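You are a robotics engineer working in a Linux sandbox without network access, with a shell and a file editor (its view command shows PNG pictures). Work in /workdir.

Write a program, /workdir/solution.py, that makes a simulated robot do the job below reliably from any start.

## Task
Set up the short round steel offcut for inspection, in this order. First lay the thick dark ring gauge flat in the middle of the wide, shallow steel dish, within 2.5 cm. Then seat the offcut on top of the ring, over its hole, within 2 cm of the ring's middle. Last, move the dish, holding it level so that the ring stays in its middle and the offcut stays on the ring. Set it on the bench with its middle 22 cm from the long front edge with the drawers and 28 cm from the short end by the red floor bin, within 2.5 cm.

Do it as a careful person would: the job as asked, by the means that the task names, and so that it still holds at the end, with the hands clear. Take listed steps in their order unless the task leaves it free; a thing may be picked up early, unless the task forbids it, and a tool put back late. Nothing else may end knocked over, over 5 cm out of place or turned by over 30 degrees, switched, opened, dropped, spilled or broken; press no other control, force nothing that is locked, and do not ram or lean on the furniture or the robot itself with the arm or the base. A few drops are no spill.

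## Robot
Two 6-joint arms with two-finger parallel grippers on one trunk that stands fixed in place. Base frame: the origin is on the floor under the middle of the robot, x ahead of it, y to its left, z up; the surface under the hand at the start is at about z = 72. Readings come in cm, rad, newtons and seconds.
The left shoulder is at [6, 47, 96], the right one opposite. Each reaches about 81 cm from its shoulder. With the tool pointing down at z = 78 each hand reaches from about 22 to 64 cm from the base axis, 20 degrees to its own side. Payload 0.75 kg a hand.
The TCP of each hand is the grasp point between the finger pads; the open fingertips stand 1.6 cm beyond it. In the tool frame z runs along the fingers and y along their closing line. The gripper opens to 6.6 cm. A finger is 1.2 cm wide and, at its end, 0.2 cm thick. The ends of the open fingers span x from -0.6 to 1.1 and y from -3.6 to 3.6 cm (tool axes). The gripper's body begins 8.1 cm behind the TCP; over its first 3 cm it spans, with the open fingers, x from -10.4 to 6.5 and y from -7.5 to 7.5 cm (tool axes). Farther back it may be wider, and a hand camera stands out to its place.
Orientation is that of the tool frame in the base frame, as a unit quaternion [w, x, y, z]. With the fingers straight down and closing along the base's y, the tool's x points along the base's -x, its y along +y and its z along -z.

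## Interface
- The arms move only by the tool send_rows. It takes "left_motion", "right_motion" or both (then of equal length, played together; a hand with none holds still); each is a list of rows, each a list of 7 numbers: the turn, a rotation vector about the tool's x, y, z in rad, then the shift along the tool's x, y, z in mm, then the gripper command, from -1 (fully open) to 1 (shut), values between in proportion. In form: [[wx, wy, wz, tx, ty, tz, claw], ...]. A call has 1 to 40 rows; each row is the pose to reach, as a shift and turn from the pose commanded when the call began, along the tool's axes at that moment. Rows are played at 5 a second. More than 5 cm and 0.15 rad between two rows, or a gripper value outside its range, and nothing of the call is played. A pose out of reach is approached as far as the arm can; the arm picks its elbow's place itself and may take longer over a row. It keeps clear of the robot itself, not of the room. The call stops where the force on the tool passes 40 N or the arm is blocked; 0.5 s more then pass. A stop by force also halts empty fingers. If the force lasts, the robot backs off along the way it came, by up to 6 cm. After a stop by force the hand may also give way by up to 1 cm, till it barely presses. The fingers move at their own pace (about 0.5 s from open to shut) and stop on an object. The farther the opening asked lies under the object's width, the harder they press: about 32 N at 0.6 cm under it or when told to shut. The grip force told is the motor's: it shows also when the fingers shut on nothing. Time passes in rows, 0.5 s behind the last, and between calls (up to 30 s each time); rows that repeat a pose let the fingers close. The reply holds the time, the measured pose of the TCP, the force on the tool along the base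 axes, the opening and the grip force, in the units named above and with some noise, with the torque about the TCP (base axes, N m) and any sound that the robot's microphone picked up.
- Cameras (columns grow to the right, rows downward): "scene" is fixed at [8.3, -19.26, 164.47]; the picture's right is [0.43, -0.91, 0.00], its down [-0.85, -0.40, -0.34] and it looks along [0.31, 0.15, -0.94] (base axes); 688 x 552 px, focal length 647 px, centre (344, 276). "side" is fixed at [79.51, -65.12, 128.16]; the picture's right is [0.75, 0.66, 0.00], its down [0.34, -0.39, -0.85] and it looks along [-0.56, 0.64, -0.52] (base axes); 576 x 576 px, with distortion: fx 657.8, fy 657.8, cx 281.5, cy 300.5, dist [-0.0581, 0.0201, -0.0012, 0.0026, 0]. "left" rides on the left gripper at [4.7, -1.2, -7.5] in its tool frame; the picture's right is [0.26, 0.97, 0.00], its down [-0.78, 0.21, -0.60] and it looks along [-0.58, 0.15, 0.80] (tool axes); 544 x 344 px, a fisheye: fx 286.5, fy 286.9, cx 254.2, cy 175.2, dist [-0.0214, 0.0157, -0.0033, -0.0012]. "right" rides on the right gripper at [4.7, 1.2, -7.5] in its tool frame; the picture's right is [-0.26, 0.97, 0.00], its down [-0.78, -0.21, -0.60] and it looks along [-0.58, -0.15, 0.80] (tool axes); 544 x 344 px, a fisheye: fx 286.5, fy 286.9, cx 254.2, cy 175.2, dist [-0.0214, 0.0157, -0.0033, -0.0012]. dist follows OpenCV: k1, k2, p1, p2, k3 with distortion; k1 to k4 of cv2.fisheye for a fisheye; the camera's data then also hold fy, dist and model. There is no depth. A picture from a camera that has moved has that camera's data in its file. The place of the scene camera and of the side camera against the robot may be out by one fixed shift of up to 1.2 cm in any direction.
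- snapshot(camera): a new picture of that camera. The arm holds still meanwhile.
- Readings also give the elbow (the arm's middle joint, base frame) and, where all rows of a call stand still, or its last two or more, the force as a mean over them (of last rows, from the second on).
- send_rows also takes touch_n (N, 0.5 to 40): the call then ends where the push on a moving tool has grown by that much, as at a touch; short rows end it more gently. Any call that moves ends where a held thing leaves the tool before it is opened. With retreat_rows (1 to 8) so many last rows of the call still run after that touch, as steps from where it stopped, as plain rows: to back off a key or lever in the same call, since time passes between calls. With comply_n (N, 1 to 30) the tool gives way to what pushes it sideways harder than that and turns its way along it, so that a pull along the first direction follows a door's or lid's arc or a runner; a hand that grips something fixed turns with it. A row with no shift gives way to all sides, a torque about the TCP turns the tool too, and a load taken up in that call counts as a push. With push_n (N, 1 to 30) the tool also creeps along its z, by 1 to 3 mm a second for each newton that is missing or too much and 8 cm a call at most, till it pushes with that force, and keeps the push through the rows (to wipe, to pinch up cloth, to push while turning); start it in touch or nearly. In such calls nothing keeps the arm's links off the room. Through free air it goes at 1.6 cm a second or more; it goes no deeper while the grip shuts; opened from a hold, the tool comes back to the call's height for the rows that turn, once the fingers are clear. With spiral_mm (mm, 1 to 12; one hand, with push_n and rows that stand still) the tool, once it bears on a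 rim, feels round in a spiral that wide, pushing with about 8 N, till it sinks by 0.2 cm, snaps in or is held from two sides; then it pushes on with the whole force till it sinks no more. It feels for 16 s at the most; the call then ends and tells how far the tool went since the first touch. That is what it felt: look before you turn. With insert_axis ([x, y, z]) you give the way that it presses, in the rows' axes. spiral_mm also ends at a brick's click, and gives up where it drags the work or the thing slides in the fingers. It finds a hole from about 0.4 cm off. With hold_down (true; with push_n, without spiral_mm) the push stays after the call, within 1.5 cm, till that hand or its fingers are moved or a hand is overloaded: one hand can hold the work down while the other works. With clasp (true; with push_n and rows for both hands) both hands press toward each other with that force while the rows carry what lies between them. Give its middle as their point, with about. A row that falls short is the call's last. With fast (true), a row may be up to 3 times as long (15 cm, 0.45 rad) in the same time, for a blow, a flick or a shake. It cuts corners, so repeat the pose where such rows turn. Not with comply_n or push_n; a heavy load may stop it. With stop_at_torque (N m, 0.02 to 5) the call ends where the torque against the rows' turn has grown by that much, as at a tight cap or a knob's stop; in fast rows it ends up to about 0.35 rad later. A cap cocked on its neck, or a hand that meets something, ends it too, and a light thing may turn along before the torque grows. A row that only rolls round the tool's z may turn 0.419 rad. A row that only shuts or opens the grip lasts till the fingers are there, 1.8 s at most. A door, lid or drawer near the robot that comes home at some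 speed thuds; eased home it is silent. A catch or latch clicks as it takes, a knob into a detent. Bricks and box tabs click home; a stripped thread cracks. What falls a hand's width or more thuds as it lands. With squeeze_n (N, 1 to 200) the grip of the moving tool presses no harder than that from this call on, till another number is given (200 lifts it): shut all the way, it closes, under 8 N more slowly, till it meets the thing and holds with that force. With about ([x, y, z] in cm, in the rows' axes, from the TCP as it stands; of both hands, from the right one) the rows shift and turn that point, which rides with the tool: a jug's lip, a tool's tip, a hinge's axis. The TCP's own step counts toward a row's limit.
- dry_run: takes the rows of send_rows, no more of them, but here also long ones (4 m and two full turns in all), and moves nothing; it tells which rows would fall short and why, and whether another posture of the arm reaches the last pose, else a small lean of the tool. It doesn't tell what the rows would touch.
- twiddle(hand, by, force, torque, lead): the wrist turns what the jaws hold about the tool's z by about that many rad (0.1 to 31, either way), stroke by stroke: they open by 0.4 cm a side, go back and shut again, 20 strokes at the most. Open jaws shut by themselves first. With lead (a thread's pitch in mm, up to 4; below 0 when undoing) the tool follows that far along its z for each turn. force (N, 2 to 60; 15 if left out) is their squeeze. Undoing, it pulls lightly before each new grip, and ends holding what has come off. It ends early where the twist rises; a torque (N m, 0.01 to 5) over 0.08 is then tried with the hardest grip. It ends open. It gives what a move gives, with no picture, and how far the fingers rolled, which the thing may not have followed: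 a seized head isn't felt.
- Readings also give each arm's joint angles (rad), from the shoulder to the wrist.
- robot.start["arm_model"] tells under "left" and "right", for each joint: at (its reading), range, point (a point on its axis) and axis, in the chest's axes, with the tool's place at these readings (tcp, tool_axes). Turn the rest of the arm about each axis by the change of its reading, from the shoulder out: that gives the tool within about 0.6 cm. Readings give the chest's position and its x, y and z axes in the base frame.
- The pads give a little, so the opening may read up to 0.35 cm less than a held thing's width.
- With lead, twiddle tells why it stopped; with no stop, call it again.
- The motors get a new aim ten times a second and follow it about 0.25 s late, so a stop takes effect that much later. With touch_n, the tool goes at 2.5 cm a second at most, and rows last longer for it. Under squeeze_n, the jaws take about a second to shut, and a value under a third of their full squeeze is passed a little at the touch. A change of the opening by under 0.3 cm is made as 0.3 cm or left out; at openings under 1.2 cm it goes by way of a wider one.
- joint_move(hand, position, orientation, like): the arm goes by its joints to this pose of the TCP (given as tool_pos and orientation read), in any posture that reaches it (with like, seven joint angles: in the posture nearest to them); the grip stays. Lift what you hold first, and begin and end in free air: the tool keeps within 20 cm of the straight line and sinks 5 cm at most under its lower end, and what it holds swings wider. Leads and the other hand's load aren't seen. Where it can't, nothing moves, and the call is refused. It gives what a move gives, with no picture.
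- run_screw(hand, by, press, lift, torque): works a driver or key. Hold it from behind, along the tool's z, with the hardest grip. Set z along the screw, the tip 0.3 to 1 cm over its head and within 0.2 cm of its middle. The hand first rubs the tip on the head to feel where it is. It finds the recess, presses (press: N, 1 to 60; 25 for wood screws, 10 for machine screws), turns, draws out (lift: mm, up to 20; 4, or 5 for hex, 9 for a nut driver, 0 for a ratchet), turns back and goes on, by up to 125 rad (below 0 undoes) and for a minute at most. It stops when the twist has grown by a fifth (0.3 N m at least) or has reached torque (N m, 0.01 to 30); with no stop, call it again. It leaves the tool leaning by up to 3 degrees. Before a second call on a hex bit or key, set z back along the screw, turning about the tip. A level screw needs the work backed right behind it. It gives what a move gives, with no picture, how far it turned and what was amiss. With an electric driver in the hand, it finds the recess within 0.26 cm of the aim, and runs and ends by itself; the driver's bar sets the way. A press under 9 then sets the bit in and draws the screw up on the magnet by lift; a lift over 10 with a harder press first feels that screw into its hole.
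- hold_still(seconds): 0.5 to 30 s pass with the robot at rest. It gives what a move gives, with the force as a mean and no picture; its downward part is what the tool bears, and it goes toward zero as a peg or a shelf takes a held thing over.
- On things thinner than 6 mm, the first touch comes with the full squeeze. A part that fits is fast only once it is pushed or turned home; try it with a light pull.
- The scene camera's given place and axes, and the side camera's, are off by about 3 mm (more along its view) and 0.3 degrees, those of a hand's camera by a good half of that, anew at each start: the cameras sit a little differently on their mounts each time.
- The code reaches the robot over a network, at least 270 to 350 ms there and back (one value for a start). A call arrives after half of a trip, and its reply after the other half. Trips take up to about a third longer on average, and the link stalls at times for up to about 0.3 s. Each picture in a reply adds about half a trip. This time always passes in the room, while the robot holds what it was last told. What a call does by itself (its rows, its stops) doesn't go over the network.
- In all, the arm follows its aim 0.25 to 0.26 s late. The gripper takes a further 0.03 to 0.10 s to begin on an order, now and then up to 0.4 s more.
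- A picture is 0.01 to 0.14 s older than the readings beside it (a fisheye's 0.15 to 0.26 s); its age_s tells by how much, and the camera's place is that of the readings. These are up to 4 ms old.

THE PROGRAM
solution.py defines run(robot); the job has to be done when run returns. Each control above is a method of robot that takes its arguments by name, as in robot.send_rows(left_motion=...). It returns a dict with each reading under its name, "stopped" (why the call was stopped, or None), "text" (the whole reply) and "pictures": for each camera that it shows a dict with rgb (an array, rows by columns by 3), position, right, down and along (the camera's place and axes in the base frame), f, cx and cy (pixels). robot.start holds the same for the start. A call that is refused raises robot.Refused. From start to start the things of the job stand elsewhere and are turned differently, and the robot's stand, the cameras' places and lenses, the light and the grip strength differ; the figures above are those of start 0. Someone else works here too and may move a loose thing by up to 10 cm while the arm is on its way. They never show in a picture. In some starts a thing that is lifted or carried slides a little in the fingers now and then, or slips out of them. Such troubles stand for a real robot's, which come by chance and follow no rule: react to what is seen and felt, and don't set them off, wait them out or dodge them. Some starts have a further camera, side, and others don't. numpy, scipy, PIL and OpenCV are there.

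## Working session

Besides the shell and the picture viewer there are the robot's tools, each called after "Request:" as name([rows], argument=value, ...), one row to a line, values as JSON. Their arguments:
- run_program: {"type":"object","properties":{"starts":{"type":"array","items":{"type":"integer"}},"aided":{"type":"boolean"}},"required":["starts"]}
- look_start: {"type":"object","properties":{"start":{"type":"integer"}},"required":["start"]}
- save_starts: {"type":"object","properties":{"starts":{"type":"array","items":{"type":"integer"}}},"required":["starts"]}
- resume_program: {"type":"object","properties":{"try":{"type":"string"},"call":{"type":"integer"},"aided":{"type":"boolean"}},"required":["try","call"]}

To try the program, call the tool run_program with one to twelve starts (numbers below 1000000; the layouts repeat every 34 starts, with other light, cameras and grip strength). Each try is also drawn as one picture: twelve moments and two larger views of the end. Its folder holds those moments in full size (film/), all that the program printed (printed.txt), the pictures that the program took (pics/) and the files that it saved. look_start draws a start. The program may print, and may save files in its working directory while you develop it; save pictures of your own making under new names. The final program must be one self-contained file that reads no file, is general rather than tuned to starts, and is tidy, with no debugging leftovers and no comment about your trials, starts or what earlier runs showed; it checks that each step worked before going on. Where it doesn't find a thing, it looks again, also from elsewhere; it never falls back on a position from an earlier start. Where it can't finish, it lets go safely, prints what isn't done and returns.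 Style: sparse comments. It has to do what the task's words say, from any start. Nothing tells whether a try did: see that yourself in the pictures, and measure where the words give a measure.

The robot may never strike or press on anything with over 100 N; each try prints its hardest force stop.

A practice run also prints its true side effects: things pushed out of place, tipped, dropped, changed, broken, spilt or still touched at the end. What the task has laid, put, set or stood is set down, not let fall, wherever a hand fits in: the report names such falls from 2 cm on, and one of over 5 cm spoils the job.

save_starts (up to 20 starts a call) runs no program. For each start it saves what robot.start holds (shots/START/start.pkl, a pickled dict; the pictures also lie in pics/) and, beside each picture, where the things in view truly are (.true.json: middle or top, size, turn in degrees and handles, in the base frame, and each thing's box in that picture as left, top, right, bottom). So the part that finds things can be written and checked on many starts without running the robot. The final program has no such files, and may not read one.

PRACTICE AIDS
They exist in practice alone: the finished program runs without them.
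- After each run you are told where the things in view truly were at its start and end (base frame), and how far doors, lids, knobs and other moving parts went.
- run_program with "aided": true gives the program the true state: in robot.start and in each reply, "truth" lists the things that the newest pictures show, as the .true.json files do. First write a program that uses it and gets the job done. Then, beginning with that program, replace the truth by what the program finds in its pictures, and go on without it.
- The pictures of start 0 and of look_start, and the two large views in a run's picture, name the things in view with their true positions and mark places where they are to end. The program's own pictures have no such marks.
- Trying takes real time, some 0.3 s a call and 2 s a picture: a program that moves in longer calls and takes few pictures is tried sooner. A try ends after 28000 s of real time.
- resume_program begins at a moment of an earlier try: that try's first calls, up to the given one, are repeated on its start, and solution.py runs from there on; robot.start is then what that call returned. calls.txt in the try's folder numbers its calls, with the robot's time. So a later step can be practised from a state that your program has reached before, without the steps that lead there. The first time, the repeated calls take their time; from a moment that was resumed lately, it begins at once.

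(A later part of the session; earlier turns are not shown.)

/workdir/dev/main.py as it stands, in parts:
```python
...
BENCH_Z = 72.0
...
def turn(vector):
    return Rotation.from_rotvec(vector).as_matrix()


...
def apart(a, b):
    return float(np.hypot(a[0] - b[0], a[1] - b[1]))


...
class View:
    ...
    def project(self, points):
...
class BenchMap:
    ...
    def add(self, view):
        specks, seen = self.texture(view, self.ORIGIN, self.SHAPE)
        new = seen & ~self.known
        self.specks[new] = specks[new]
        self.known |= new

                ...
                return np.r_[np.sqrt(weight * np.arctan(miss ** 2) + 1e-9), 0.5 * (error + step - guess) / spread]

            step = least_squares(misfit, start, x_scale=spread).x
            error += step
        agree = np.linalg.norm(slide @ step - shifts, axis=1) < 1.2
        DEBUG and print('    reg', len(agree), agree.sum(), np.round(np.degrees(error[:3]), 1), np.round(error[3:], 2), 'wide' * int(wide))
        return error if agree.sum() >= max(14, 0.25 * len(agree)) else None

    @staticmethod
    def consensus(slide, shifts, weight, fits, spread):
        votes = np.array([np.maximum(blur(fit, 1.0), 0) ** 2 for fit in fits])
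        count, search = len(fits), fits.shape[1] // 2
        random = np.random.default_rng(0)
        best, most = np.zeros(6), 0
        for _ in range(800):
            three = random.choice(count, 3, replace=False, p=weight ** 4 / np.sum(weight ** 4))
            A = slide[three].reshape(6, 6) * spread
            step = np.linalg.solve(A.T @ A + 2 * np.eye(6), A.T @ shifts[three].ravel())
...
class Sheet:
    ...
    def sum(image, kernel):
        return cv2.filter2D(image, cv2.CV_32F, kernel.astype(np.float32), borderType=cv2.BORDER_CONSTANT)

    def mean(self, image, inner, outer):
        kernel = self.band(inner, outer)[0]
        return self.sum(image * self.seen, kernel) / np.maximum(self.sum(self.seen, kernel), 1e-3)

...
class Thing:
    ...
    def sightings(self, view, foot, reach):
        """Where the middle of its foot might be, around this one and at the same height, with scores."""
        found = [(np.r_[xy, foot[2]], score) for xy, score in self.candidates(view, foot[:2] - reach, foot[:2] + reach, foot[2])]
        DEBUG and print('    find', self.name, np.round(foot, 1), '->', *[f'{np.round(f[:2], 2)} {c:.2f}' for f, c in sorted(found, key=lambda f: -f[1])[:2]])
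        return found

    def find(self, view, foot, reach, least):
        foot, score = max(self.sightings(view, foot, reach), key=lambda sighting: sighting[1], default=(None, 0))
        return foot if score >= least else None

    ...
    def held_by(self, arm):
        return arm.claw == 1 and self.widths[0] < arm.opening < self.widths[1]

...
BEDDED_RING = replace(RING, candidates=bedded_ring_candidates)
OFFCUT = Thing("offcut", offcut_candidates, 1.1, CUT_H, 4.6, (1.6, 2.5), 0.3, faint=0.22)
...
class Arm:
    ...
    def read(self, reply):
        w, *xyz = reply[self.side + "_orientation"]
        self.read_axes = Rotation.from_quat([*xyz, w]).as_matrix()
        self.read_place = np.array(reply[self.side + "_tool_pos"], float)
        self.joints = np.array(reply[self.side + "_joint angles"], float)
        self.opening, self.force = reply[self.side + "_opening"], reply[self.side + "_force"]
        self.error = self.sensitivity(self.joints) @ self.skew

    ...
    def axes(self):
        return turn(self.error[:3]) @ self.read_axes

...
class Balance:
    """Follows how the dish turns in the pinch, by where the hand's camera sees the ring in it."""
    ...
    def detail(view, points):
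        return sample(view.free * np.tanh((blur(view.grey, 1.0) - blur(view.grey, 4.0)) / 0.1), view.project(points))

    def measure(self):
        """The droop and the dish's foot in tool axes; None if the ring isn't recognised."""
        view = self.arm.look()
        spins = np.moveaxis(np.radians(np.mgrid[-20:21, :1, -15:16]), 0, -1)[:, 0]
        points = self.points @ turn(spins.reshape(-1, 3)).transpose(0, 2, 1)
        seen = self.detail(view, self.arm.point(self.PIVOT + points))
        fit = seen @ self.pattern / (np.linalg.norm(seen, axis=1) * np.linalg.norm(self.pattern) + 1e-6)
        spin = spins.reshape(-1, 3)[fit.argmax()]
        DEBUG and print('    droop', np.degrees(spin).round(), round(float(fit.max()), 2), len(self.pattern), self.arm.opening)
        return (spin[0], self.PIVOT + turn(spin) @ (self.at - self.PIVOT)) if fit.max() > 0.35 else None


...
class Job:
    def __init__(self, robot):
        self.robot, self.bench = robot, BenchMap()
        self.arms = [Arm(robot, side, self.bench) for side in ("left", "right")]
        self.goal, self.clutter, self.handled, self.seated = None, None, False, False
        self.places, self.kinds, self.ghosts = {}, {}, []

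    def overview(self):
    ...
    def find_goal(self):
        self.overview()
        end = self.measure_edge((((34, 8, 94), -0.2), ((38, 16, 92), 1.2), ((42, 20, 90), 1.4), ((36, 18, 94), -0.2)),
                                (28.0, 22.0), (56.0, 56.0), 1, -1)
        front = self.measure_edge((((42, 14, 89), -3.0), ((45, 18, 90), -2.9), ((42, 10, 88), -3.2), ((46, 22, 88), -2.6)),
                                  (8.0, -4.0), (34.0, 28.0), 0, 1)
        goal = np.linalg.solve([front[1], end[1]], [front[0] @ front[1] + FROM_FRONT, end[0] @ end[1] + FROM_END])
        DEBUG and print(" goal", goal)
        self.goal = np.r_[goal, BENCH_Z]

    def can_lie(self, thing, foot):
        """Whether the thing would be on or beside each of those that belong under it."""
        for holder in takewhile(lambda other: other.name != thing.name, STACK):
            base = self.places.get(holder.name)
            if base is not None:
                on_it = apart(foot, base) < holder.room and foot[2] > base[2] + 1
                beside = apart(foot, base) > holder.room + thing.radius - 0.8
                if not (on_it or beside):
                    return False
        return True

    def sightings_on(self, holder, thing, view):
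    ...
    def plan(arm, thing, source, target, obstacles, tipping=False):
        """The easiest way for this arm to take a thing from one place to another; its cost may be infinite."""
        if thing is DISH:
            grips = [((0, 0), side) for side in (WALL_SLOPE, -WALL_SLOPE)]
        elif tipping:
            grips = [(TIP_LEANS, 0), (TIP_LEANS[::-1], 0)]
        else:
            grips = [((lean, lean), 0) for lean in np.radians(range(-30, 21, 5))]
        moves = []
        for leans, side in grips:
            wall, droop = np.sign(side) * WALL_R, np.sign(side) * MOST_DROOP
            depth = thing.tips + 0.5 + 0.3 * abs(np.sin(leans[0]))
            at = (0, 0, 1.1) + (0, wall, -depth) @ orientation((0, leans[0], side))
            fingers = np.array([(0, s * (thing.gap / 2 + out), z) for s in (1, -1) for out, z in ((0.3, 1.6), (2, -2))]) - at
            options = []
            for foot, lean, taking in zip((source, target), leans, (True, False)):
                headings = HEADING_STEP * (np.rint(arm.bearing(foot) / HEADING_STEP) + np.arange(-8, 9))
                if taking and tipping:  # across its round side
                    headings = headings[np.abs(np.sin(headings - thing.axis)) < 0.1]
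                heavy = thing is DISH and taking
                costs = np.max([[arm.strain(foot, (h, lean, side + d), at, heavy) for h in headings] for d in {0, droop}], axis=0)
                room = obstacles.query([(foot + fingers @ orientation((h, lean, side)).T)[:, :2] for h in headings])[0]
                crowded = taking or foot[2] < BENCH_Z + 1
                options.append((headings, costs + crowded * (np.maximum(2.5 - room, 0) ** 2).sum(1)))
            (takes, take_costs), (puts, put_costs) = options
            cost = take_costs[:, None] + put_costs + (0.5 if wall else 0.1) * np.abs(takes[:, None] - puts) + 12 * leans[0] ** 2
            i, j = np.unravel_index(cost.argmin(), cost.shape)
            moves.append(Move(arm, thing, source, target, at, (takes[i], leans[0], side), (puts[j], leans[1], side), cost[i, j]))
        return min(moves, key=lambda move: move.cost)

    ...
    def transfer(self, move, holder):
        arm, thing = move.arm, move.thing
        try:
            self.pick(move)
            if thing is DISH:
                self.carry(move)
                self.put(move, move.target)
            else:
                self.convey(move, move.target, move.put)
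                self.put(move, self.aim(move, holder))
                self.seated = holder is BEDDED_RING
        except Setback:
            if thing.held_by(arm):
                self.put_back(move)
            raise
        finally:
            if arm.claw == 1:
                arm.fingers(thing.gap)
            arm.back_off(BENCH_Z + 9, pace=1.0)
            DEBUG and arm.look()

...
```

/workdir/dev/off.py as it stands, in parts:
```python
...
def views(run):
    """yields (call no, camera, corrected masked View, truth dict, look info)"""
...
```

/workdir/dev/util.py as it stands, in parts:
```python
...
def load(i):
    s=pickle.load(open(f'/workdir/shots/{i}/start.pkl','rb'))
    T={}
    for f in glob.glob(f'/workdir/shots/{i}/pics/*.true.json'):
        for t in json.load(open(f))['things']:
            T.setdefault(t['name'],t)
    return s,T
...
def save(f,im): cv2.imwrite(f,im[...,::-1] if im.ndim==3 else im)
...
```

```bash
cd /workdir/runs; awk '/gripped dish/{p=1} p' 027_start78/dbg.txt | grep -vE "reg |news|find " | cut -c1-200 | head -150
```

```text
  gripped dish 0.25
  [86 right] {'gauge': ([32.5, -35.8, 74.6], 0), 'dish': ([32.4, -35.6, 74.1], 0), 'offcut': ([32.7, -36.6, 76.5], 0)}
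  go right [ 34.5 -35.1  73.5] [15.  0. 22.] miss [ 0.01 -0.12 -0.11] [ 0.8 -0.1 -0.2]
  [88 right] {'gauge': ([32.5, -36.1, 74.9], 5), 'dish': ([32.4, -35.9, 74.4], 5), 'offcut': ([32.7, -36.7, 76.9], 5)}
    droop [10.  0.  0.] 0.42 646 0.37
  go right [ 34.5 -35.1  73.5] [15.  0. 28.] miss [-0.05 -0.06 -0.15] [0.2 0.1 0. ]
  [90 right] {'gauge': ([32.4, -35.9, 75.7], 1), 'dish': ([32.4, -35.7, 75.2], 1), 'offcut': ([32.7, -36.7, 77.7], 1)}
    droop [13.  0.  0.] 0.32 646 0.41
  go right [ 34.4 -35.2  72.6] [15.  0. 28.] miss [-0.04 -0.09  0.11] [-0.1 -0.2 -0.1]
  go right [ 34.3 -35.   72.1] [15.  0. 18.] miss [ 0.   -0.07  0.02] [ 0.2  0.  -0.1]
  down [ 0.04 -0.05  0.1 ]
  [94 right] {'gauge': ([32.2, -35.8, 74.6], 0), 'dish': ([32.2, -35.6, 74.1], 0), 'offcut': ([32.5, -36.6, 76.5], 0)}
  go right [ 36.5 -43.4  81. ] [16.  1. 18.] miss [-0.06 -0.14 -0.42] [-0.8 -0.7  0.8]
  [97 right] 
Setback: the dish has shifted in the fingers.
  go right [ 37.  -45.6  87. ] [15. -0. 18.] miss [-0.05  0.06  0.02] [-0.3 -0.2 -0.1]
  go right [ 36. -61.  96.] [-25.   0.   0.] miss [ 0.04  0.11 -0.09] [0.4 0.  0.5]
  [100 scene] 
 survey {'dish': [33.2, -35.5, 72.0], 'ring': [33.2, -35.9, 73.4], 'offcut': [33.6, -36.5, 75.9]}
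route right dish [ 33. -36.  72.] [32.  8. 72.] [[15, 0, 18], [15, 0, 18]] 5.7
  go right [ 35.8 -45.5  87. ] [15.  0. 18.] miss [ 0.09 -0.14  0.1 ] [-0.1  0.  -0.3]
  go right [ 33.2 -35.5  72. ] [15.  0. 18.] miss [ 0.09 -0.01  0.06] [ 0.2  0.2 -0.2]
  [103 right] 
  go right [ 33.2 -35.5  72. ] [15.  0. 18.] miss [-0.07  0.01 -0.04] [-0.5 -0.1  0.4]
  [105 right] 
  go right [ 33.2 -35.5  72. ] [15.  0. 18.] miss [ 0.05 -0.08  0.01] [ 0.  -0.2 -0.2]
  [107 right] 
  off [0.03 0.09 0.04]
  gripped dish 0.25
  [109 right] {'gauge': ([32.3, -35.9, 74.6], 0), 'offcut': ([32.6, -36.9, 76.5], 0)}
  go right [ 33.1 -35.4  73.4] [15.  0. 22.] miss [-0.06 -0.06 -0.25] [ 0.5  0.1 -0.2]
  [111 right] {'gauge': ([32.3, -36.1, 74.9], 3), 'dish': ([32.2, -35.9, 74.3], 3), 'offcut': ([32.6, -37.0, 76.8], 3)}
    droop [9. 0. 1.] 0.46 651 0.35
  go right [ 33.1 -35.4  73.4] [15.  0. 27.] miss [ 0.09 -0.17  0.03] [-0.4 -0.1 -0.4]
  [113 right] {'gauge': ([32.3, -36.2, 75.8], 2), 'dish': ([32.3, -35.9, 75.3], 2), 'offcut': ([32.6, -37.0, 77.7], 2)}
    droop [13.  0.  1.] 0.34 651 0.41
  go right [ 33.2 -35.6  72.6] [15. -0. 27.] miss [ 0.15 -0.1  -0.08] [-0.1  0.1 -0.1]
  go right [ 33.2 -35.4  72.1] [15.  0. 18.] miss [-0.09 -0.07  0.1 ] [-0.  -0.2  0.2]
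  down [-0.02 -0.01  0.18]
  [117 right] {'gauge': ([32.3, -36.0, 74.6], 1), 'dish': ([32.3, -35.7, 74.1], 1), 'offcut': ([32.7, -36.9, 76.5], 1)}
  go right [ 35.4 -43.9  81. ] [15.  0. 18.] miss [-0.07 -0.05 -0.21] [-0.2 -0.4  0.2]
  [120 right] {'gauge': ([32.3, -36.0, 74.6], 0), 'dish': ([32.3, -35.7, 74.1], 0), 'offcut': ([32.7, -36.9, 76.5], 0)}
Setback: the dish has shifted in the fingers.
  go right [ 35.9 -45.9  87. ] [15. -0. 18.] miss [ 0.04 -0.13 -0.01] [-0.1  0.   0.2]
  go right [ 36. -61.  96.] [-25.   0.   0.] miss [-0.19  0.18 -0.14] [-0.1  0.2  0.6]
  [123 scene] 
 survey {'dish': [33.3, -35.7, 72.0], 'ring': [33.3, -36.1, 73.4], 'offcut': [33.7, -36.9, 75.9]}
route right dish [ 33. -36.  72.] [32.  8. 72.] [[15, 0, 18], [15, 0, 18]] 5.7
  go right [ 35.9 -45.7  87. ] [15.  0. 18.] miss [ 0.19 -0.02  0.03] [-0.3 -0.1 -0.4]
  go right [ 33.3 -35.7  72. ] [15.  0. 18.] miss [ 0.07 -0.01 -0.01] [-0.   0.  -0.1]
  [126 right] 
  go right [ 33.3 -35.7  72. ] [15.  0. 18.] miss [-0.26 -0.09  0.06] [0.5 0.2 0.2]
  go right [ 33.3 -35.7  72. ] [15.  0. 18.] miss [ 0.16 -0.12 -0.05] [-0.  -0.1 -0.4]
  [129 right] 
  go right [ 33.3 -35.6  72. ] [15.  0. 18.] miss [-0.19  0.16  0.11] [-0.1 -0.3  0.4]
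  go right [ 33.3 -35.6  72. ] [15.  0. 18.] miss [-0.1  -0.01 -0.07] [ 0.7  0.1 -0.3]
  [132 right] 
  off [-0.1   0.   -0.07]
  gripped dish 0.25
  [134 right] {'gauge': ([32.4, -36.2, 74.6], 0), 'dish': ([32.3, -35.8, 74.1], 0), 'offcut': ([32.7, -37.2, 76.5], 0)}
  go right [ 33.4 -35.4  73.5] [15.  0. 22.] miss [-0.1  -0.12 -0.28] [-0.4 -0.1 -0.1]
  [136 right] {'gauge': ([32.3, -36.4, 74.9], 3), 'dish': ([32.2, -36.1, 74.3], 3), 'offcut': ([32.6, -37.4, 76.8], 3)}
    droop [9. 0. 0.] 0.5 623 0.35
  go right [ 33.4 -35.4  73.5] [15.  0. 27.] miss [ 0.06 -0.05  0.02] [ 0.1  0.2 -0.1]
  [138 right] {'gauge': ([32.4, -36.3, 75.8], 1), 'dish': ([32.4, -35.9, 75.3], 1), 'offcut': ([32.7, -37.2, 77.7], 1)}
    droop [13.  0.  0.] 0.36 623 0.41
  go right [ 33.4 -35.4  73.5] [15.  0. 30.] miss [0.02 0.01 0.06] [ 0.1 -0.1  0.2]
  [140 right] {'gauge': ([32.4, -36.2, 76.2], 2), 'dish': ([32.3, -35.8, 75.8], 2), 'offcut': ([32.7, -37.3, 78.1], 2)}
    droop [13.  0.  0.] 0.37 623 0.41
  go right [ 33.1 -24.6  73.4] [15.  0. 30.] miss [ 0.06 -0.16 -0.33] [-0.2 -0.1 -0.7]
  go right [ 33.1 -24.6  73.4] [15.  0. 30.] miss [-0.   -0.03 -0.11] [-0.2 -0.3  0.1]
  [143 right] {'gauge': ([32.1, -25.3, 76.1], 2), 'dish': ([32.0, -24.9, 75.6], 2), 'offcut': ([32.4, -26.4, 77.9], 2)}
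    droop [ 9.  0. -1.] 0.33 623 0.41
  go right [ 33.1 -24.6  72.6] [15. -0. 30.] miss [ 0.04 -0.12  0.05] [-0.1 -0.   0.1]
  go right [ 33.1 -24.5  72.1] [15.  0. 18.] miss [-0.23 -0.2   0.08] [ 0.3 -0.3 -0.1]
  down [-0.11 -0.13  0.14]
  [147 right] {'gauge': ([31.8, -25.3, 74.6], 0), 'dish': ([31.8, -24.9, 74.1], 0), 'offcut': ([32.2, -26.3, 76.5], 0)}
  go right [ 35.2 -32.9  81. ] [15.  1. 18.] miss [ 0.09 -0.02 -0.33] [-0.1 -0.5  0.1]
  [150 right] 
Setback: the dish has shifted in the fingers.
  go right [ 35.9 -34.9  87. ] [15.  0. 18.] miss [0.01 0.03 0.02] [-0.4 -0.2 -0.2]
  go right [ 36. -61.  96.] [-25.   0.   0.] miss [-0.21  0.09 -0.19] [ 0.1 -0.6  1. ]
  [153 scene] 
 survey {'dish': [32.7, -24.9, 72.0], 'ring': [32.8, -25.3, 73.4], 'offcut': [33.2, -26.3, 75.9]}
route right dish [ 33. -25.  72.] [32.  2. 72.] [[30, 0, 18], [30, 0, 18]] 5.5
  go right [ 37.8 -33.8  87. ] [30.  0. 18.] miss [ 0.2  -0.31 -0.07] [-0.2 -0.1 -0.4]
  go right [ 32.7 -24.9  72. ] [30.  0. 18.] miss [ 0.11  0.06 -0.12] [ 0.1  0.1 -0.2]
  [156 right] 
  go right [ 32.7 -24.8  72. ] [30.  0. 18.] miss [-0.14  0.03 -0.18] [ 0.1 -0.2 -0.2]
  go right [ 32.7 -24.8  72. ] [30.  0. 18.] miss [ 0.11 -0.1  -0.05] [-0.4 -0.2  0. ]
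  [159 right] 
  go right [ 32.7 -24.9  72. ] [30.  0. 18.] miss [0.04 0.01 0.17] [-0.1 -0.   0.2]
  go right [ 32.7 -24.9  72. ] [30.  0. 18.] miss [ 0.    0.06 -0.05] [ 0.1  0.3 -0.1]
  [162 right] 
  off [ 0.03  0.02 -0.06]
  gripped dish 0.46
  [164 right] {'gauge': ([31.8, -25.4, 74.6], 0), 'dish': ([31.6, -25.0, 74.1], 0), 'offcut': ([32.2, -26.6, 76.5], 0)}
  go right [ 32.7 -24.7  73.4] [30.  0. 22.] miss [-0.24 -0.38 -0.36] [ 1.2 -0.4 -0.4]
  go right [ 32.7 -24.7  73.4] [30.  0. 22.] miss [-0.11 -0.15 -0.29] [-0.7 -0.4  0.2]
  [167 right] {'gauge': ([31.2, -26.0, 75.3], 2), 'dish': ([31.0, -25.6, 74.8], 2), 'offcut': ([31.7, -27.2, 77.2], 2)}
    droop [ 3.  0. -7.] 0.74 624 0.37
  go right [ 32.7 -24.7  73.4] [30.  0. 21.] miss [-0.12 -0.05 -0.09] [ 0.4 -0.4 -0.2]
  [169 right] {'gauge': ([31.7, -25.4, 75.9], 1), 'dish': ([31.5, -25.0, 75.4], 1), 'offcut': ([32.2, -26.5, 77.8], 1)}
    droop [ 3.  0. -6.] 0.78 624 0.37
  go right [ 32.5 -15.8  73.4] [30.  0. 21.] miss [0.19 0.02 0.25] [ 0.3  0.4 -0.3]
  [171 right] {'gauge': ([31.7, -16.5, 76.2], 2), 'dish': ([31.5, -16.1, 75.7], 2), 'offcut': ([32.2, -17.6, 78.1], 2)}
    droop [ 3.  0. -6.] 0.74 624 0.37
  go right [32.3 -6.9 73.4] [30.  0. 21.] miss [-0.01 -0.34 -0.26] [-0.3 -0.1 -0.5]
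  go right [32.3 -6.9 73.4] [30.  0. 21.] miss [0.04 0.04 0.09] [ 0.1 -0.1 -0. ]
  [174 right] {'gauge': ([31.4, -7.6, 76.0], 1), 'dish': ([31.2, -7.2, 75.5], 1), 'offcut': ([31.9, -8.7, 77.9], 1)}
    droop [ 3.  0. -6.] 0.73 624 0.37
  go right [32.1  2.  73.4] [30.  0. 21.] miss [ 0.09 -0.23 -0.42] [ 0.3 -0.1 -0.3]
  go right [32.1  2.  73.4] [30.  0. 21.] miss [-0.25 -0.3  -0.5 ] [-0.7 -1.1 -0.2]
  [177 right] {'gauge': ([30.9, 1.0, 75.3], 1), 'dish': ([30.7, 1.3, 74.8], 1), 'offcut': ([31.4, -0.1, 77.3], 1)}
    droop [ 3.  0. -6.] 0.74 624 0.37
  go right [32.1  2.  72.1] [29.  0. 18.] miss [0.58 0.2  0.24] [-0.9  0.7  0. ]
  down [0.62 0.31 0.42]
  down [0.89 0.67 0.32]
  [181 right] {'gauge': ([31.1, 1.3, 74.7], 1), 'dish': ([30.9, 1.7, 74.1], 1), 'offcut': ([31.7, 0.2, 76.6], 1)}
  go right [36.8 -5.1 81. ] [30.  3. 19.] miss [-0.19 -0.29 -1.57] [-0.4 -1.5 -0.6]
  [184 right] {'gauge': ([31.1, 1.3, 74.6], 0), 'dish': ([30.9, 1.7, 74.1], 0), 'offcut': ([31.7, 0.2, 76.5], 0)}
  go right [37.7 -7.6 87. ] [29.  1. 18.] miss [ 0.03 -0.05  0.17] [-0.1  0.1  0.5]
  go right [ 36. -61.  96.] [-25.   0.   0.] miss [-0.15  0.07 -0.22] [-0.1 -0.8  1.8]
  [187 scene] 
 survey {'dish': [31.8, 1.7, 72.0], 'ring': [32.1, 1.2, 73.4], 'offcut': [32.7, 0.2, 75.9]}
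route left dish [32.  2. 72.] [42. 17. 72.] [[0, 0, -18], [0, 0, -18]] 0.5
  go left [31.8 11.9 87. ] [  0.   0. -18.] miss [ 0.45  0.13 -0.68] [0.2 0.3 1.5]
  [189 left] 
  go left [31.9  1.7 72. ] [  0.   0. -18.] miss [ 0.31 -0.17  0.2 ] [-0.   0.5 -0.4]
  go left [31.9  1.7 72. ] [  0.   0. -18.] miss [-0.07  0.23 -0.18] [-0.3 -0.1  0.6]
  [192 left] 
  go left [31.9  1.7 72. ] [  0.   0. -18.] miss [-0.01 -0.01  0.07] [ 0.  -0.2 -0.2]
  [194 left] 
  off [-0.06  0.04  0.04]
  gripped dish 0.25
  [196 left] 
  go left [32.1  1.4 73.5] [  0.   0. -22.] miss [-0.38  0.64 -1.14] [ 0.1 -0.6  1.2]
  go left [32.1  1.4 73.5] [  0.   0. -22.] miss [-0.27  0.39 -0.54] [-0.  -0.8  0.9]
  [199 left] {'gauge': ([30.8, 1.7, 74.8], 3), 'dish': ([30.5, 2.2, 74.3], 3), 'offcut': ([31.3, 0.5, 76.6], 3)}
    droop [-5.  0.  1.] 0.73 658 0.32
  go left [32.1  1.4 73.5] [  0.   0. -23.] miss [-0.22 -0.03 -0.35] [-0.3 -0.1  0.1]
  go left [32.1  1.4 73.5] [  0.   0. -23.] miss [-0.07  0.18 -0.39] [-0.2  0.1  0.5]
  [202 left] {'gauge': ([31.1, 1.5, 75.0], 6), 'dish': ([30.8, 1.9, 74.5], 6), 'offcut': ([31.6, 0.2, 76.8], 6)}
    droop [-9.  0.  1.] 0.6 658 0.41
  go left [32.1  1.4 73.5] [  0.   0. -27.] miss [-0.15  0.12 -0.37] [ 0.4 -0.2 -0. ]
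  go left [32.1  1.4 73.5] [  0.   0. -27.] miss [-0.16  0.19 -0.27] [ 0.2 -0.5  0.5]
  [205 left] {'gauge': ([31.0, 1.5, 75.6], 2), 'dish': ([30.8, 1.9, 75.1], 2), 'offcut': ([31.6, 0.3, 77.4], 2)}
    droop [-9.  0.  1.] 0.62 658 0.41
  go left [37.1  9.1 73.5] [  0.   0. -27.] miss [-0.18 -0.41  0.02] [ 0.5 -0.7 -0.5]
  go left [37.1  9.1 73.5] [  0.   0. -27.] miss [ 0.05  0.11 -0.23] [-0.2  0.1  0.2]
```

```bash
cd /workdir/runs; grep -n -B8 -A14 "route left offcut" 027_start70/dbg.txt | grep -vE "reg |news" | cut -c1-200; cat ../dev/crop.py; sed -n 1,60p ../dev/off.py
```

```text
215-    find dish [ 41.  -17.5  72. ] -> [37.53  7.91] 0.54
216-    find ring [ 41.  -17.5  72. ] -> [38.21  7.95] 0.66 [ 27.64 -35.53] 0.40
217-    find ring [37.5  7.9 73.4] -> [38.09  7.99] 0.77 [39.28  7.56] 0.32
218-    find offcut [ 41.  -17.5  72. ] -> [21.96 -2.41] 0.82 [38.42  7.07] 0.72
219-    find offcut [37.5  7.9 73.4] -> [38.27  7.13] 0.72 [42.54  3.1 ] 0.24
220-    find offcut [38.1  8.  75.9] -> [38.03  7.23] 0.72 [35.99  7.13] 0.03
221- survey {'dish': [37.5, 7.9, 72.0], 'ring': [38.1, 8.0, 73.4], 'offcut': [22.0, -2.4, 72.0]}
222-route left dish [38.  8. 72.] [48. 12. 72.] [[0, 0, -18], [0, 0, -18]] 0.4
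223:route left offcut [22. -2. 72.] [38.  9. 76.] [[15, -30, 0], [45, -30, 0]] 16.8
224-  go left [26.9 -1.1 87. ] [ 15. -30.   0.] miss [ 0.02  0.09 -1.11] [-0.1  1.   1.3]
225-  go left [22.  -2.4 72. ] [ 15. -30.   0.] miss [ 0.16  0.1  -0.  ] [0.1 0.  0. ]
226-  [111 left] 
229-    find offcut [22.  -2.4 72. ] -> [19.23 -5.14] 0.17 [24.14 -2.1 ] 0.10
230-    find offcut [22.  -2.4 72. ] ->
231-  [112 left] 
234-Setback: the offcut is not where it was.
235-  go left [30.3 -0.1 87. ] [ 15. -31.  -0.] miss [-0.05  0.25 -0.66] [-0.2 -0.4  0.8]
236-  go left [36. 61. 96.] [25.  0.  0.] miss [-0.38 -0.14 -0.71] [ 0.1 -0.8 -2.1]
237-  [115 scene] 
"""crop.py out half run:call[:key] ... -> top views around a thing"""
import sys,off,numpy as np,cv2,main as M
from PIL import Image
out,half=sys.argv[1],float(sys.argv[2]); ims=[]; cache={}
for a in sys.argv[3:]:
    p=a.split(':'); run,call=p[0],int(p[1]); key=p[2] if len(p)>2 else 'gauge'
    if run not in cache: cache[run]=off.views(run)
    last=None
    for n,cam,v,T,info in cache[run]:
        if key in T: last=np.array(T[key]['centre'])
        if n==call: break
    c=last; px=v.project(c); d=np.linalg.norm(c-v.place); h=half*v.lens['f']/d
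    g=np.linspace(-h,h,300); im=cv2.remap(v.rgb,(px[0]+g[None]+0*g[:,None]).astype('f4'),(px[1]+g[:,None]+0*g[None]).astype('f4'),cv2.INTER_CUBIC).clip(0,255).astype('u1')
    cv2.putText(im,a,(2,12),0,0.45,(255,255,0),1); ims.append(im)
while len(ims)%4 and len(ims)>4: ims.append(0*ims[0])
Image.fromarray(np.vstack([np.hstack(ims[i:i+4]) for i in range(0,len(ims),4)])).save(out)
import pickle,sys,numpy as np,cv2,importlib.util
sys.path.insert(0,'/workdir/dev')
import main as M
from util import save,grid
def log(run):
    import glob
    d=sorted(glob.glob(f'/workdir/runs/{run}*'),key=len)[0]
    return pickle.load(open(d+'/log.pkl','rb'))
def views(run):
    """yields (call no, camera, corrected masked View, truth dict, look info)"""
    L=log(run); n=0; out=[]
    for k,(name,kw,o) in enumerate(L):
        if name in('start','look','follow'): continue
        n+=1
        if name!='snapshot': continue
        v=M.View(o['pictures'][kw['camera']]); info=None
        T={t['name'].split()[-1]:t for t in o.get('truth',[])}
        if kw['camera']!='scene' and k+1<len(L) and L[k+1][0]=='look':
            info=L[k+1][1]
            for s in (1,-1):
                v=v.without(info['place']+((M.FINGER+(0,info['opening']/2,0))*(1,s,1))@info['axes'].T)
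            v=v.moved(info['error'],info['place'])
        out.append((n,kw['camera'],v,T,info))
    return out
def top(v,lo,hi,z=72,step=0.12):
    lo=np.array(lo,float);shape=tuple(((np.array(hi)-lo)/step).astype(int))
    im,seen=v.flat(v.rgb,lo,shape,step,z)
    im=im*(0.45+0.55*seen[...,None])
    return im.astype(np.uint8)[::-1,::-1].copy()
```

```bash
cd /workdir/dev; python3 - <<'E'
import off,numpy as np,cv2,main as M
from PIL import Image
V=off.views('027_start70'); ims=[]
for n,cam,v,T,info in V:
    if cam=='scene':
        px=v.project(np.array([22,-2.4,73.4])); h=60; g=np.linspace(-h,h,300)
        im=cv2.remap(v.rgb,(px[0]+g[None]+0*g[:,None]).astype('f4'),(px[1]+g[:,None]+0*g[None]).astype('f4'),cv2.INTER_CUBIC).clip(0,255).astype('u1')
        cv2.putText(im,str(n),(2,12),0,0.45,(255,255,0),1); ims.append(im)
        print(n,[(np.round(f[:2],1).tolist(),round(s,2)) for f,s in sorted(M.OFFCUT.sightings(v,np.array([41,-17.5,72]),np.array([27,57.5])),key=lambda x:-x[1])[:3]])
ims=ims[:8]
while len(ims)%4: ims.append(0*ims[0])
Image.fromarray(np.vstack([np.hstack(ims[i:i+4]) for i in range(0,len(ims),4)])).save('/tmp/a.png')
E
```

```text
3 [([38.8, -9.7], np.float64(0.94)), ([22.0, -2.4], np.float64(0.82)), ([22.3, 11.6], np.float64(0.68))]
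15 [([38.8, -9.7], np.float64(0.94)), ([22.0, -2.4], np.float64(0.82)), ([22.3, 11.5], np.float64(0.71))]
46 [([38.8, -9.7], np.float64(0.94)), ([22.0, -2.4], np.float64(0.83)), ([22.3, 11.6], np.float64(0.71))]
71 [([32.8, -27.8], np.float64(0.89)), ([22.0, -2.4], np.float64(0.82)), ([22.3, 11.5], np.float64(0.7))]
108 [([22.0, -2.4], np.float64(0.82)), ([38.4, 7.1], np.float64(0.72)), ([22.3, 11.5], np.float64(0.7))]
115 [([22.0, -2.4], np.float64(0.81)), ([38.4, 7.1], np.float64(0.71)), ([22.3, 11.6], np.float64(0.65))]
142 [([22.0, -2.4], np.float64(0.81)), ([22.3, 11.6], np.float64(0.65)), ([49.0, 11.4], np.float64(0.62))]
```

View /tmp/a.png

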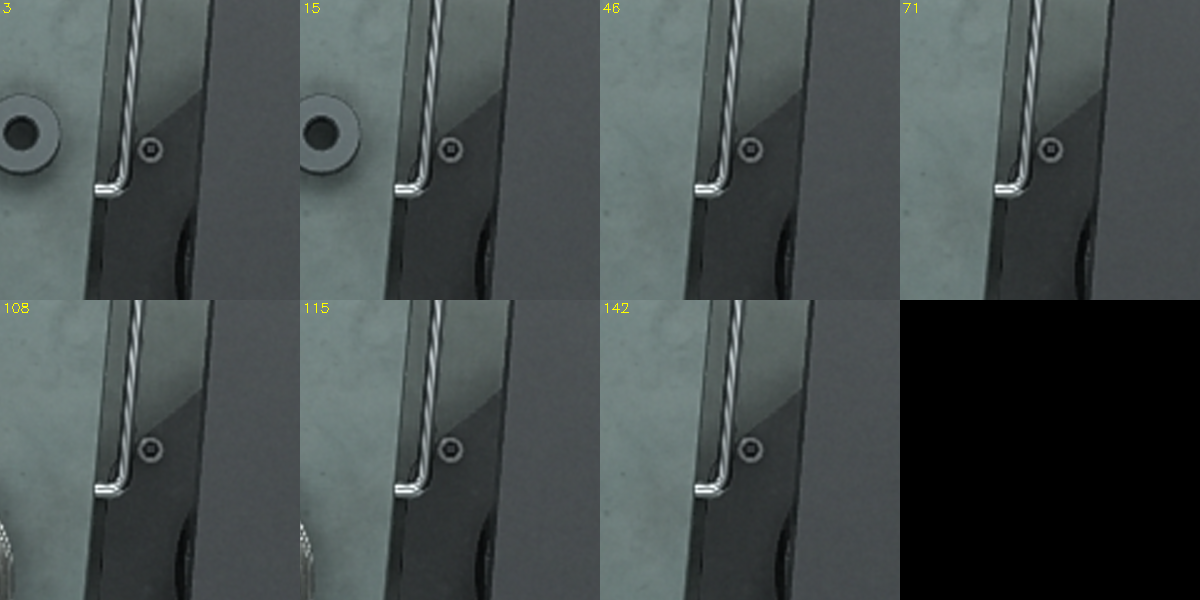

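```bash
cd /workdir/dev; cat > baleval.py <<'E'
"""replays Balance on logged carries"""
import sys,glob,off,numpy as np,main as M,pickle,os
from multiprocessing import Pool
from scipy.spatial.transform import Rotation
def one(run):
    V=off.views(run); L=open(f'/workdir/runs/{run}/dbg.txt').read().split('\n')
    byn={n:(v,T,info) for n,cam,v,T,info in V}
    carries=[]; n=None; pend=False; T={}
    for l in L:
        if l.startswith('  [') and l[3].isdigit():
            n=int(l[3:].split()[0])
            if pend: carries.append([n]); pend=False
        if l.startswith('  gripped dish'): pend=True
        if l.startswith('    droop'): carries[-1].append(n)
    out=[]
    for c in carries:
        if len(c)<2: continue
        T={}; seq=[]
        for n,cam,v,t,info in V:
            T={**T,**t}
            if n in c: seq.append((n,v,{k:T[k] for k in ('dish','gauge','offcut')},info,'gauge' in t))
        out.append((run,seq))
    return out
if __name__=='__main__':
    runs=[d.split('/')[-1] for p in sys.argv[1:] for d in sorted(glob.glob(f'/workdir/runs/{p}_*'))]
    with Pool(2) as p: R=sum(p.map(one,runs),[])
    for run,seq in R:
        for s in seq:
            for k in ('rgb','slope','plain'): delattr(s[1],k)
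            s[1].lens={k:v for k,v in s[1].lens.items() if k!='rgb'}
    pickle.dump(R,open('/tmp/bal.pkl','wb')); print(len(R)); print(R[0][1][1][2])
E
time python3 baleval.py 022 027
```

```text
37
{'dish': {'name': 'steel parts dish', 'centre': [33.0, -36.2, 74.4], 'size': [15.0, 14.6, 4.2], 'yaw': -94.0, 'tilt': 4, 'foot_top_z': [71.6, 77.2]}, 'gauge': {'name': 'thread ring gauge', 'centre': [33.1, -36.2, 74.9], 'size': [5.3, 5.0, 2.4], 'yaw': -100.0, 'tilt': 4, 'foot_top_z': [73.5, 76.4]}, 'offcut': {'name': 'steel offcut', 'centre': [33.3, -37.0, 76.9], 'size': [2.2, 2.2, 1.4], 'yaw': 165.0, 'tilt': 4, 'foot_top_z': [76.1, 77.7]}}
real	0m13.386s
user	0m19.397s
sys	0m5.432s
```

```bash
cd /workdir/dev; cat > baleval2.py <<'E'
import pickle,numpy as np,main as M,re
from scipy.spatial.transform import Rotation
R=pickle.load(open('/tmp/bal.pkl','rb'))
class A:
    def set(s,v,info): s.v=v; s.axes=M.turn(info['error'][:3])@info['axes']; s.p=info['place']+info['error'][3:]
    def point(s,at): return s.p+at@s.axes.T
    def look(s): return s.v
spins=np.moveaxis(np.radians(np.mgrid[-20:21,:1,-15:16]),0,-1)[:,0].reshape(-1,3); TS=M.turn(spins)
def go(seq,mode):
    arm=A(); n,v,T,info,_=seq[0]; arm.set(v,info)
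    g=np.array(T['gauge']['centre']); best=None
    vv=v; vv.rgb=np.dstack([np.exp(v.grey)]*3)
    r=M.BEDDED_RING.find(vv,np.r_[g[:2],73.45],3,0.2)
    top=np.r_[(g[:2] if r is None else r[:2]),75.85]
    R0=arm.axes.copy(); P=M.Balance.PIVOT
    disc=np.mgrid[-3.2:3.2:0.2,-3.2:3.2:0.2,:1].reshape(3,-1).T
    pts=top+disc[np.linalg.norm(disc,axis=1)<3.2]
    pat=M.Balance.detail(v,pts[None])[0]; pts=(pts[pat!=0]-arm.point(P))@arm.axes; pat=pat[pat!=0]
    out=[]
    for n,v,T,info,fresh in seq[1:]:
        arm.set(v,info)
        seen=M.Balance.detail(v,arm.point(P+pts@TS.transpose(0,2,1)))
        fit=seen@pat/(np.linalg.norm(seen,axis=1)*np.linalg.norm(pat)+1e-6); k=fit.argmax()
        up=arm.axes@TS[k]@R0.T@M.UP
        out.append((np.degrees(spins[k,0]),fit[k],np.degrees(np.arccos(up[2])),T['dish']['tilt'] if fresh else np.nan))
        if mode=='all' or (mode=='low' and fit[k]<0.6): pat=seen[k]
        if mode=='mix': pat=pat+seen[k]
        if mode=='half': pat=(pat+seen[k])/2
    return np.array(out)
res={}
for mode in ('none','all','half','mix'):
    res[mode]=[go(seq,mode) for run,seq in R]; a=np.concatenate(res[mode]); e=a[:,2]-a[:,3]; e=e[~np.isnan(e)]
    print(mode,'err mean %.2f rms %.2f max %.1f'%(e.mean(),np.sqrt((e**2).mean()),np.abs(e).max()),'fit min',np.sort(a[:,1])[:8].round(2))
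for i,(run,seq) in enumerate(R):
    if res['none'][i][:,1].min()<0.5:
        print(run,'true',res['none'][i][:,3])
        for m in res: print('   ',m,' '.join('%d/%.2f/%.0f'%tuple(r[:3]) for r in res[m][i]))
E
time python3 baleval2.py
```

```text
none err mean 0.25 rms 1.36 max 6.0 fit min [0.3  0.32 0.33 0.34 0.34 0.34 0.35 0.36]
all err mean 0.33 rms 1.36 max 7.0 fit min [0.31 0.46 0.47 0.48 0.49 0.5  0.51 0.51]
half err mean 0.23 rms 1.32 max 7.0 fit min [0.33 0.46 0.47 0.48 0.49 0.5  0.51 0.51]
mix err mean 0.20 rms 1.34 max 7.0 fit min [0.34 0.46 0.47 0.48 0.49 0.5  0.51 0.51]
022_start1 true [4. 1. 2. 1. 2. 1.]
    none 7/0.46/3 8/0.46/2 8/0.44/0 8/0.43/1 7/0.40/1 8/0.39/1
    all 7/0.46/3 7/0.87/3 7/0.88/1 7/0.93/1 7/0.93/1 8/0.91/1
    half 7/0.46/3 8/0.78/2 8/0.90/0 8/0.90/1 8/0.93/1 9/0.92/1
    mix 7/0.46/3 8/0.78/2 8/0.87/0 8/0.87/1 8/0.88/1 9/0.87/1
022_start35 true [1. 2. 1. 1. 1. 1. 1.]
    none 9/0.73/5 14/0.52/5 14/0.51/2 14/0.48/4 14/0.46/3 14/0.47/3 14/0.53/3
    all 9/0.73/5 14/0.69/5 14/0.92/2 14/0.91/4 14/0.91/3 14/0.93/3 14/0.93/3
    half 9/0.73/5 14/0.65/5 14/0.88/2 14/0.92/4 14/0.90/3 14/0.95/3 14/0.91/3
    mix 9/0.73/5 14/0.65/5 14/0.81/2 14/0.85/4 14/0.83/3 14/0.90/3 14/0.89/3
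022_start45 true [1. 1. 1. 1. 2. 3.]
    none 4/0.57/1 4/0.58/2 4/0.50/1 3/0.43/1 2/0.38/0 3/0.37/1
    all 4/0.57/1 4/0.90/2 4/0.76/1 4/0.80/1 4/0.83/2 4/0.83/2
    half 4/0.57/1 4/0.83/2 4/0.77/1 4/0.76/1 4/0.76/2 4/0.79/2
    mix 4/0.57/1 4/0.83/2 4/0.75/1 4/0.70/1 4/0.64/2 3/0.68/1
022_start50 true [2. 2. 2. 1.]
    none 6/0.47/2 8/0.34/3 7/0.42/2 7/0.34/1
    all 6/0.47/2 8/0.91/3 8/0.88/1 8/0.86/2
    half 6/0.47/2 8/0.73/3 8/0.86/1 8/0.91/2
    mix 6/0.47/2 8/0.73/3 8/0.83/1 8/0.89/2
022_start50 true [1. 2. 1. 1. 4. 1. 1. 3. 3.]
    none 7/0.59/4 11/0.43/5 11/0.44/4 11/0.46/3 12/0.45/1 11/0.43/3 13/0.42/5 12/0.46/1 13/0.45/1
    all 7/0.59/4 11/0.81/5 11/0.96/4 11/0.90/3 11/0.86/1 10/0.90/2 12/0.81/4 12/0.93/1 12/0.91/0
    half 7/0.59/4 11/0.70/5 11/0.91/4 11/0.89/3 12/0.87/1 11/0.95/3 13/0.85/5 12/0.89/1 13/0.91/1
    mix 7/0.59/4 11/0.70/5 11/0.85/4 11/0.85/3 12/0.88/1 11/0.92/3 13/0.83/5 13/0.89/2 12/0.88/0
022_start61 true [1. 2. 3.]
    none 6/0.76/3 7/0.85/1 14/0.30/8
    all 6/0.76/3 6/0.86/1 14/0.31/8
    half 6/0.76/3 7/0.90/1 14/0.33/8
    mix 6/0.76/3 7/0.90/1 14/0.34/8
022_start65 true [5. 1. 1. 1. 1. 1. 2.]
    none 8/0.60/5 10/0.54/2 10/0.55/1 10/0.53/1 10/0.51/1 10/0.49/1 10/0.49/0
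    all 8/0.60/5 9/0.87/1 9/0.89/1 9/0.96/2 9/0.96/2 10/0.90/1 10/0.89/1
    half 8/0.60/5 9/0.77/1 10/0.87/1 10/0.92/1 10/0.93/1 10/0.89/1 10/0.94/0
    mix 8/0.60/5 9/0.77/1 9/0.84/1 9/0.90/1 9/0.94/1 10/0.87/1 9/0.91/1
027_start68 true [5. 3. 1. 1. 4.]
    none 9/0.49/6 11/0.46/3 11/0.44/2 10/0.45/2 19/0.33/10
    all 9/0.49/6 11/0.81/3 11/0.89/2 11/0.88/2 20/0.58/11
    half 9/0.49/6 11/0.74/3 11/0.88/2 11/0.91/2 20/0.61/11
    mix 9/0.49/6 11/0.74/3 11/0.85/2 11/0.89/2 20/0.61/11
027_start68 true [2. 3. 1.]
    none -4/0.51/2 -4/0.54/2 -6/0.47/3
    all -4/0.51/2 -4/0.92/2 -5/0.85/2
    half -4/0.51/2 -4/0.84/2 -5/0.84/2
    mix -4/0.51/2 -4/0.84/2 -5/0.82/2
027_start74 true [3. 4. 1. 0. 1. 1. 1. 1. 1.]
    none 5/0.56/2 10/0.46/5 10/0.47/1 12/0.45/2 12/0.47/3 11/0.46/1 12/0.43/3 11/0.45/1 11/0.40/1
    all 5/0.56/2 8/0.73/3 8/0.87/2 8/0.85/2 8/0.92/2 9/0.95/1 8/0.93/1 7/0.92/3 9/0.83/1
    half 5/0.56/2 9/0.66/4 9/0.85/1 10/0.86/1 10/0.92/1 10/0.95/0 9/0.91/1 9/0.92/1 10/0.87/0
    mix 5/0.56/2 9/0.66/4 9/0.79/1 10/0.81/1 10/0.87/1 10/0.92/0 9/0.88/1 9/0.90/1 10/0.85/0
027_start76 true [3. 1. 1. 1.]
    none 6/0.51/2 6/0.45/3 6/0.51/3 6/0.47/3
    all 6/0.51/2 6/0.89/3 6/0.90/3 6/0.95/3
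    half 6/0.51/2 6/0.78/3 6/0.91/3 6/0.96/3
    mix 6/0.51/2 6/0.78/3 6/0.90/3 6/0.93/3
027_start77 true [4. 3. 2. 2. 2. 2. 2.]
    none 6/0.53/3 7/0.48/3 6/0.47/3 7/0.45/2 8/0.40/3 7/0.42/4 8/0.40/2
    all 6/0.53/3 7/0.80/3 7/0.85/2 7/0.89/2 7/0.91/3 7/0.93/4 7/0.92/3
    half 6/0.53/3 7/0.73/3 7/0.87/2 7/0.91/2 8/0.90/3 8/0.94/3 8/0.93/2
    mix 6/0.53/3 7/0.73/3 7/0.85/2 7/0.88/2 8/0.86/3 8/0.90/3 8/0.89/2
027_start78 true [5. 1.]
    none 7/0.52/4 9/0.46/1
    all 7/0.52/4 9/0.70/1
    half 7/0.52/4 9/0.67/1
    mix 7/0.52/4 9/0.67/1
027_start78 true [3. 2.]
    none 9/0.48/5 12/0.34/3
    all 9/0.48/5 13/0.73/4
    half 9/0.48/5 13/0.60/4
    mix 9/0.48/5 13/0.60/4
027_start78 true [3. 1. 2. 2.]
    none 9/0.50/5 13/0.36/4 13/0.35/1 9/0.32/3
    all 9/0.50/5 12/0.77/3 12/0.93/0 12/0.91/0
    half 9/0.50/5 12/0.64/3 12/0.86/0 12/0.92/0
    mix 9/0.50/5 12/0.64/3 12/0.80/0 12/0.87/0
027_start81 true [3. 4. 1. 2. 2. 2. 2.]
    none 5/0.60/2 7/0.44/3 7/0.48/1 7/0.45/0 7/0.41/0 7/0.42/1 7/0.50/1
    all 5/0.60/2 7/0.86/3 8/0.85/0 8/0.85/1 8/0.86/1 8/0.89/1 9/0.84/3
    half 5/0.60/2 7/0.72/3 8/0.83/0 8/0.82/1 8/0.85/1 8/0.86/1 8/0.88/2
    mix 5/0.60/2 7/0.72/3 8/0.79/0 7/0.78/0 7/0.77/0 7/0.85/1 7/0.82/1
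real	0m47.361s
user	1m27.427s
sys	0m4.740s
```

```bash
cd /workdir/dev; cp main.py main_v6c.py; python3 - <<'E'
s=open('main.py').read()
def rep(a,b):
    global s
    assert s.count(a)==1,(a,s.count(a))
    s=s.replace(a,b)
rep("""        return (spin[0], self.PIVOT + turn(spin) @ (self.at - self.PIVOT)) if fit.max() > 0.35 else None
""","""        self.pattern = (self.pattern + seen[fit.argmax()]) / 2
        return (spin[0], self.PIVOT + turn(spin) @ (self.at - self.PIVOT)) if fit.max() > 0.3 else None
""")
rep("""        self.goal, self.clutter, self.handled, self.seated = None, None, False, False
        self.places, self.kinds, self.ghosts = {}, {}, []
""","""        self.edges, self.goal, self.clutter = [], None, None
        self.places, self.kinds = {}, {}
        self.handled, self.seated = False, False  # whether the offcut has been gripped, and put on the ring
        self.ghosts, self.failed_grips = [], []
""")
rep("""        self.goal = np.r_[goal, BENCH_Z]
""","""        self.edges, self.goal = [front, end], np.r_[goal, BENCH_Z]
""")
rep('''        """Whether the thing would be on or beside each of those that belong under it."""
''','''        """Whether the thing would be on the bench, and on or beside each of those that belong under it."""
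''')
rep("""                if not (on_it or beside):
                    return False
        return True
""","""                if not (on_it or beside):
                    return False
        return all((foot[:2] - point) @ inward > 0 for point, inward in self.edges)
""")
rep("""    @staticmethod
    def plan(arm, thing, source, target, obstacles, tipping=False):""","""    def plan(self, arm, thing, source, target, obstacles, tipping=False):""")
rep("""                crowded = taking or foot[2] < BENCH_Z + 1
                options.append((headings, costs + crowded * (np.maximum(2.5 - room, 0) ** 2).sum(1)))
""","""                if taking or foot[2] < BENCH_Z + 1:
                    costs += (np.maximum(2.5 - room, 0) ** 2).sum(1)
                if taking:
                    costs += [1.5 * self.failed_grips.count((arm, thing.name, h)) for h in headings]
                options.append((headings, costs))
""")
rep("""        except Setback:
            if thing.held_by(arm):
""","""        except Setback:
            self.failed_grips.append((arm, thing.name, move.take[0]))
            if thing.held_by(arm):
""")
open('main.py','w').write(s)
E
cat > falseeval.py <<'E'
"""true and best false scene scores in logged runs, on the bench only"""
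import sys,glob,off,numpy as np,main as M
from multiprocessing import Pool
def one(run):
    V=off.views(run); T={}; out=[]; top=None
    for n,cam,v,t,info in V:
        for k,x in t.items():
            if 'bench top' in x['name']: top=x.get('top') or x.get('centre')
    if top is None: return out
    first=True
    for n,cam,v,t,info in V:
        T={**T,**t}
        if cam!='scene': continue
        if first: first=False; continue
        for key,thing in (('dish',M.DISH),('gauge',M.RING),('offcut',M.OFFCUT)):
            S=thing.sightings(v,np.array([41,-17.5,72]),np.array([27,57.5]))
            c=np.array(T[key]['centre'])
            tr=max([s for f,s in S if M.apart(f,c)<2.8],default=0)
            fa=max([(s,np.round(f[:2]-top[:2]).tolist(),round(M.apart(f,T['dish']['centre']),1)) for f,s in S if M.apart(f,c)>=2.8 and f[0]>top[0]-36.5 and (key=='dish' or M.apart(f,T['dish']['centre'])>6)],default=(0,0,0))
            out.append((run,n,key,c[2],tr,fa))
    return out
runs=[d.split('/')[-1] for p in sys.argv[1:] for d in sorted(glob.glob(f'/workdir/runs/{p}_*'))]
with Pool(2) as p: R=sum(p.map(one,runs),[])
for key in ('dish','gauge','offcut'):
    r=[x for x in R if x[2]==key]
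    print(key,len(r),'lowest true',[(x[0][9:],x[1],x[3].item(),round(float(x[4]),2)) for x in sorted([x for x in r if key=='dish' or x[3]<74],key=lambda x:x[4])[:6]])
    seen=set()
    for x in sorted(r,key=lambda x:-x[5][0]):
        if x[0] in seen: continue
        seen.add(x[0]); print('   false',x[0],x[1],round(x[5][0],2),x[5][1:],'true',round(x[4],2))
        if len(seen)>6: break
E
time python3 falseeval.py 017 018 022 027
```

```text
dish 248 lowest true [('70', 108, 74.1, 0.54), ('70', 115, 74.1, 0.55), ('39', 149, 74.1, 0.55), ('61', 150, 74.1, 0.57), ('70', 142, 74.1, 0.58), ('33', 45, 74.1, 0.61)]
   false 017_start11 16 0 (0, 0) true 1.03
   false 017_start12 15 0 (0, 0) true 0.91
   false 017_start15 15 0 (0, 0) true 0.84
   false 017_start16 15 0 (0, 0) true 0.96
   false 017_start17 15 0 (0, 0) true 0.74
   false 017_start18 16 0 (0, 0) true 0.76
   false 017_start19 15 0 (0, 0) true 0.88
gauge 248 lowest true [('45', 15, 73.2, 0.71), ('83', 15, 73.2, 0.72), ('82', 15, 73.2, 0.73), ('30', 15, 73.2, 0.74), ('65', 16, 73.2, 0.75), ('15', 15, 73.2, 0.75)]
   false 018_start30 15 0.43 ([13.0, -11.0], 44.3) true 0.74
   false 017_start20 75 0.43 ([-36.0, 62.0], 53.0) true 0.55
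   false 022_start52 72 0.41 ([-19.0, -10.0], 28.6) true 0.68
   false 027_start70 46 0.41 ([-31.0, 25.0], 9.4) true 0.63
   false 027_start71 117 0.41 ([-31.0, 25.0], 42.4) true 0.54
   false 017_start16 125 0.39 ([9.0, 40.0], 26.9) true 0.95
   false 018_start16 78 0.39 ([10.0, 40.0], 27.3) true 0.53
offcut 248 lowest true [('33', 45, 72.7, 0.76), ('33', 15, 72.7, 0.77), ('27', 25, 72.7, 0.78), ('39', 16, 72.7, 0.79), ('27', 88, 72.7, 0.79), ('27', 15, 72.7, 0.81)]
   false 022_start1 115 0.69 ([12.0, 102.0], 39.4) true 0
   false 018_start1 156 0.66 ([12.0, 102.0], 77.6) true 0
   false 018_start26 108 0.53 ([-22.0, -3.0], 75.3) true 0.9
   false 018_start31 176 0.52 ([-23.0, -2.0], 24.6) true 0
   false 017_start22 109 0.51 ([7.0, 37.0], 39.9) true 0.71
   false 027_start72 77 0.49 ([-21.0, -3.0], 20.2) true 0.86
   false 022_start52 46 0.48 ([-23.0, -4.0], 27.3) true 0.97
real	2m33.820s
user	4m41.272s
sys	0m12.026s
```

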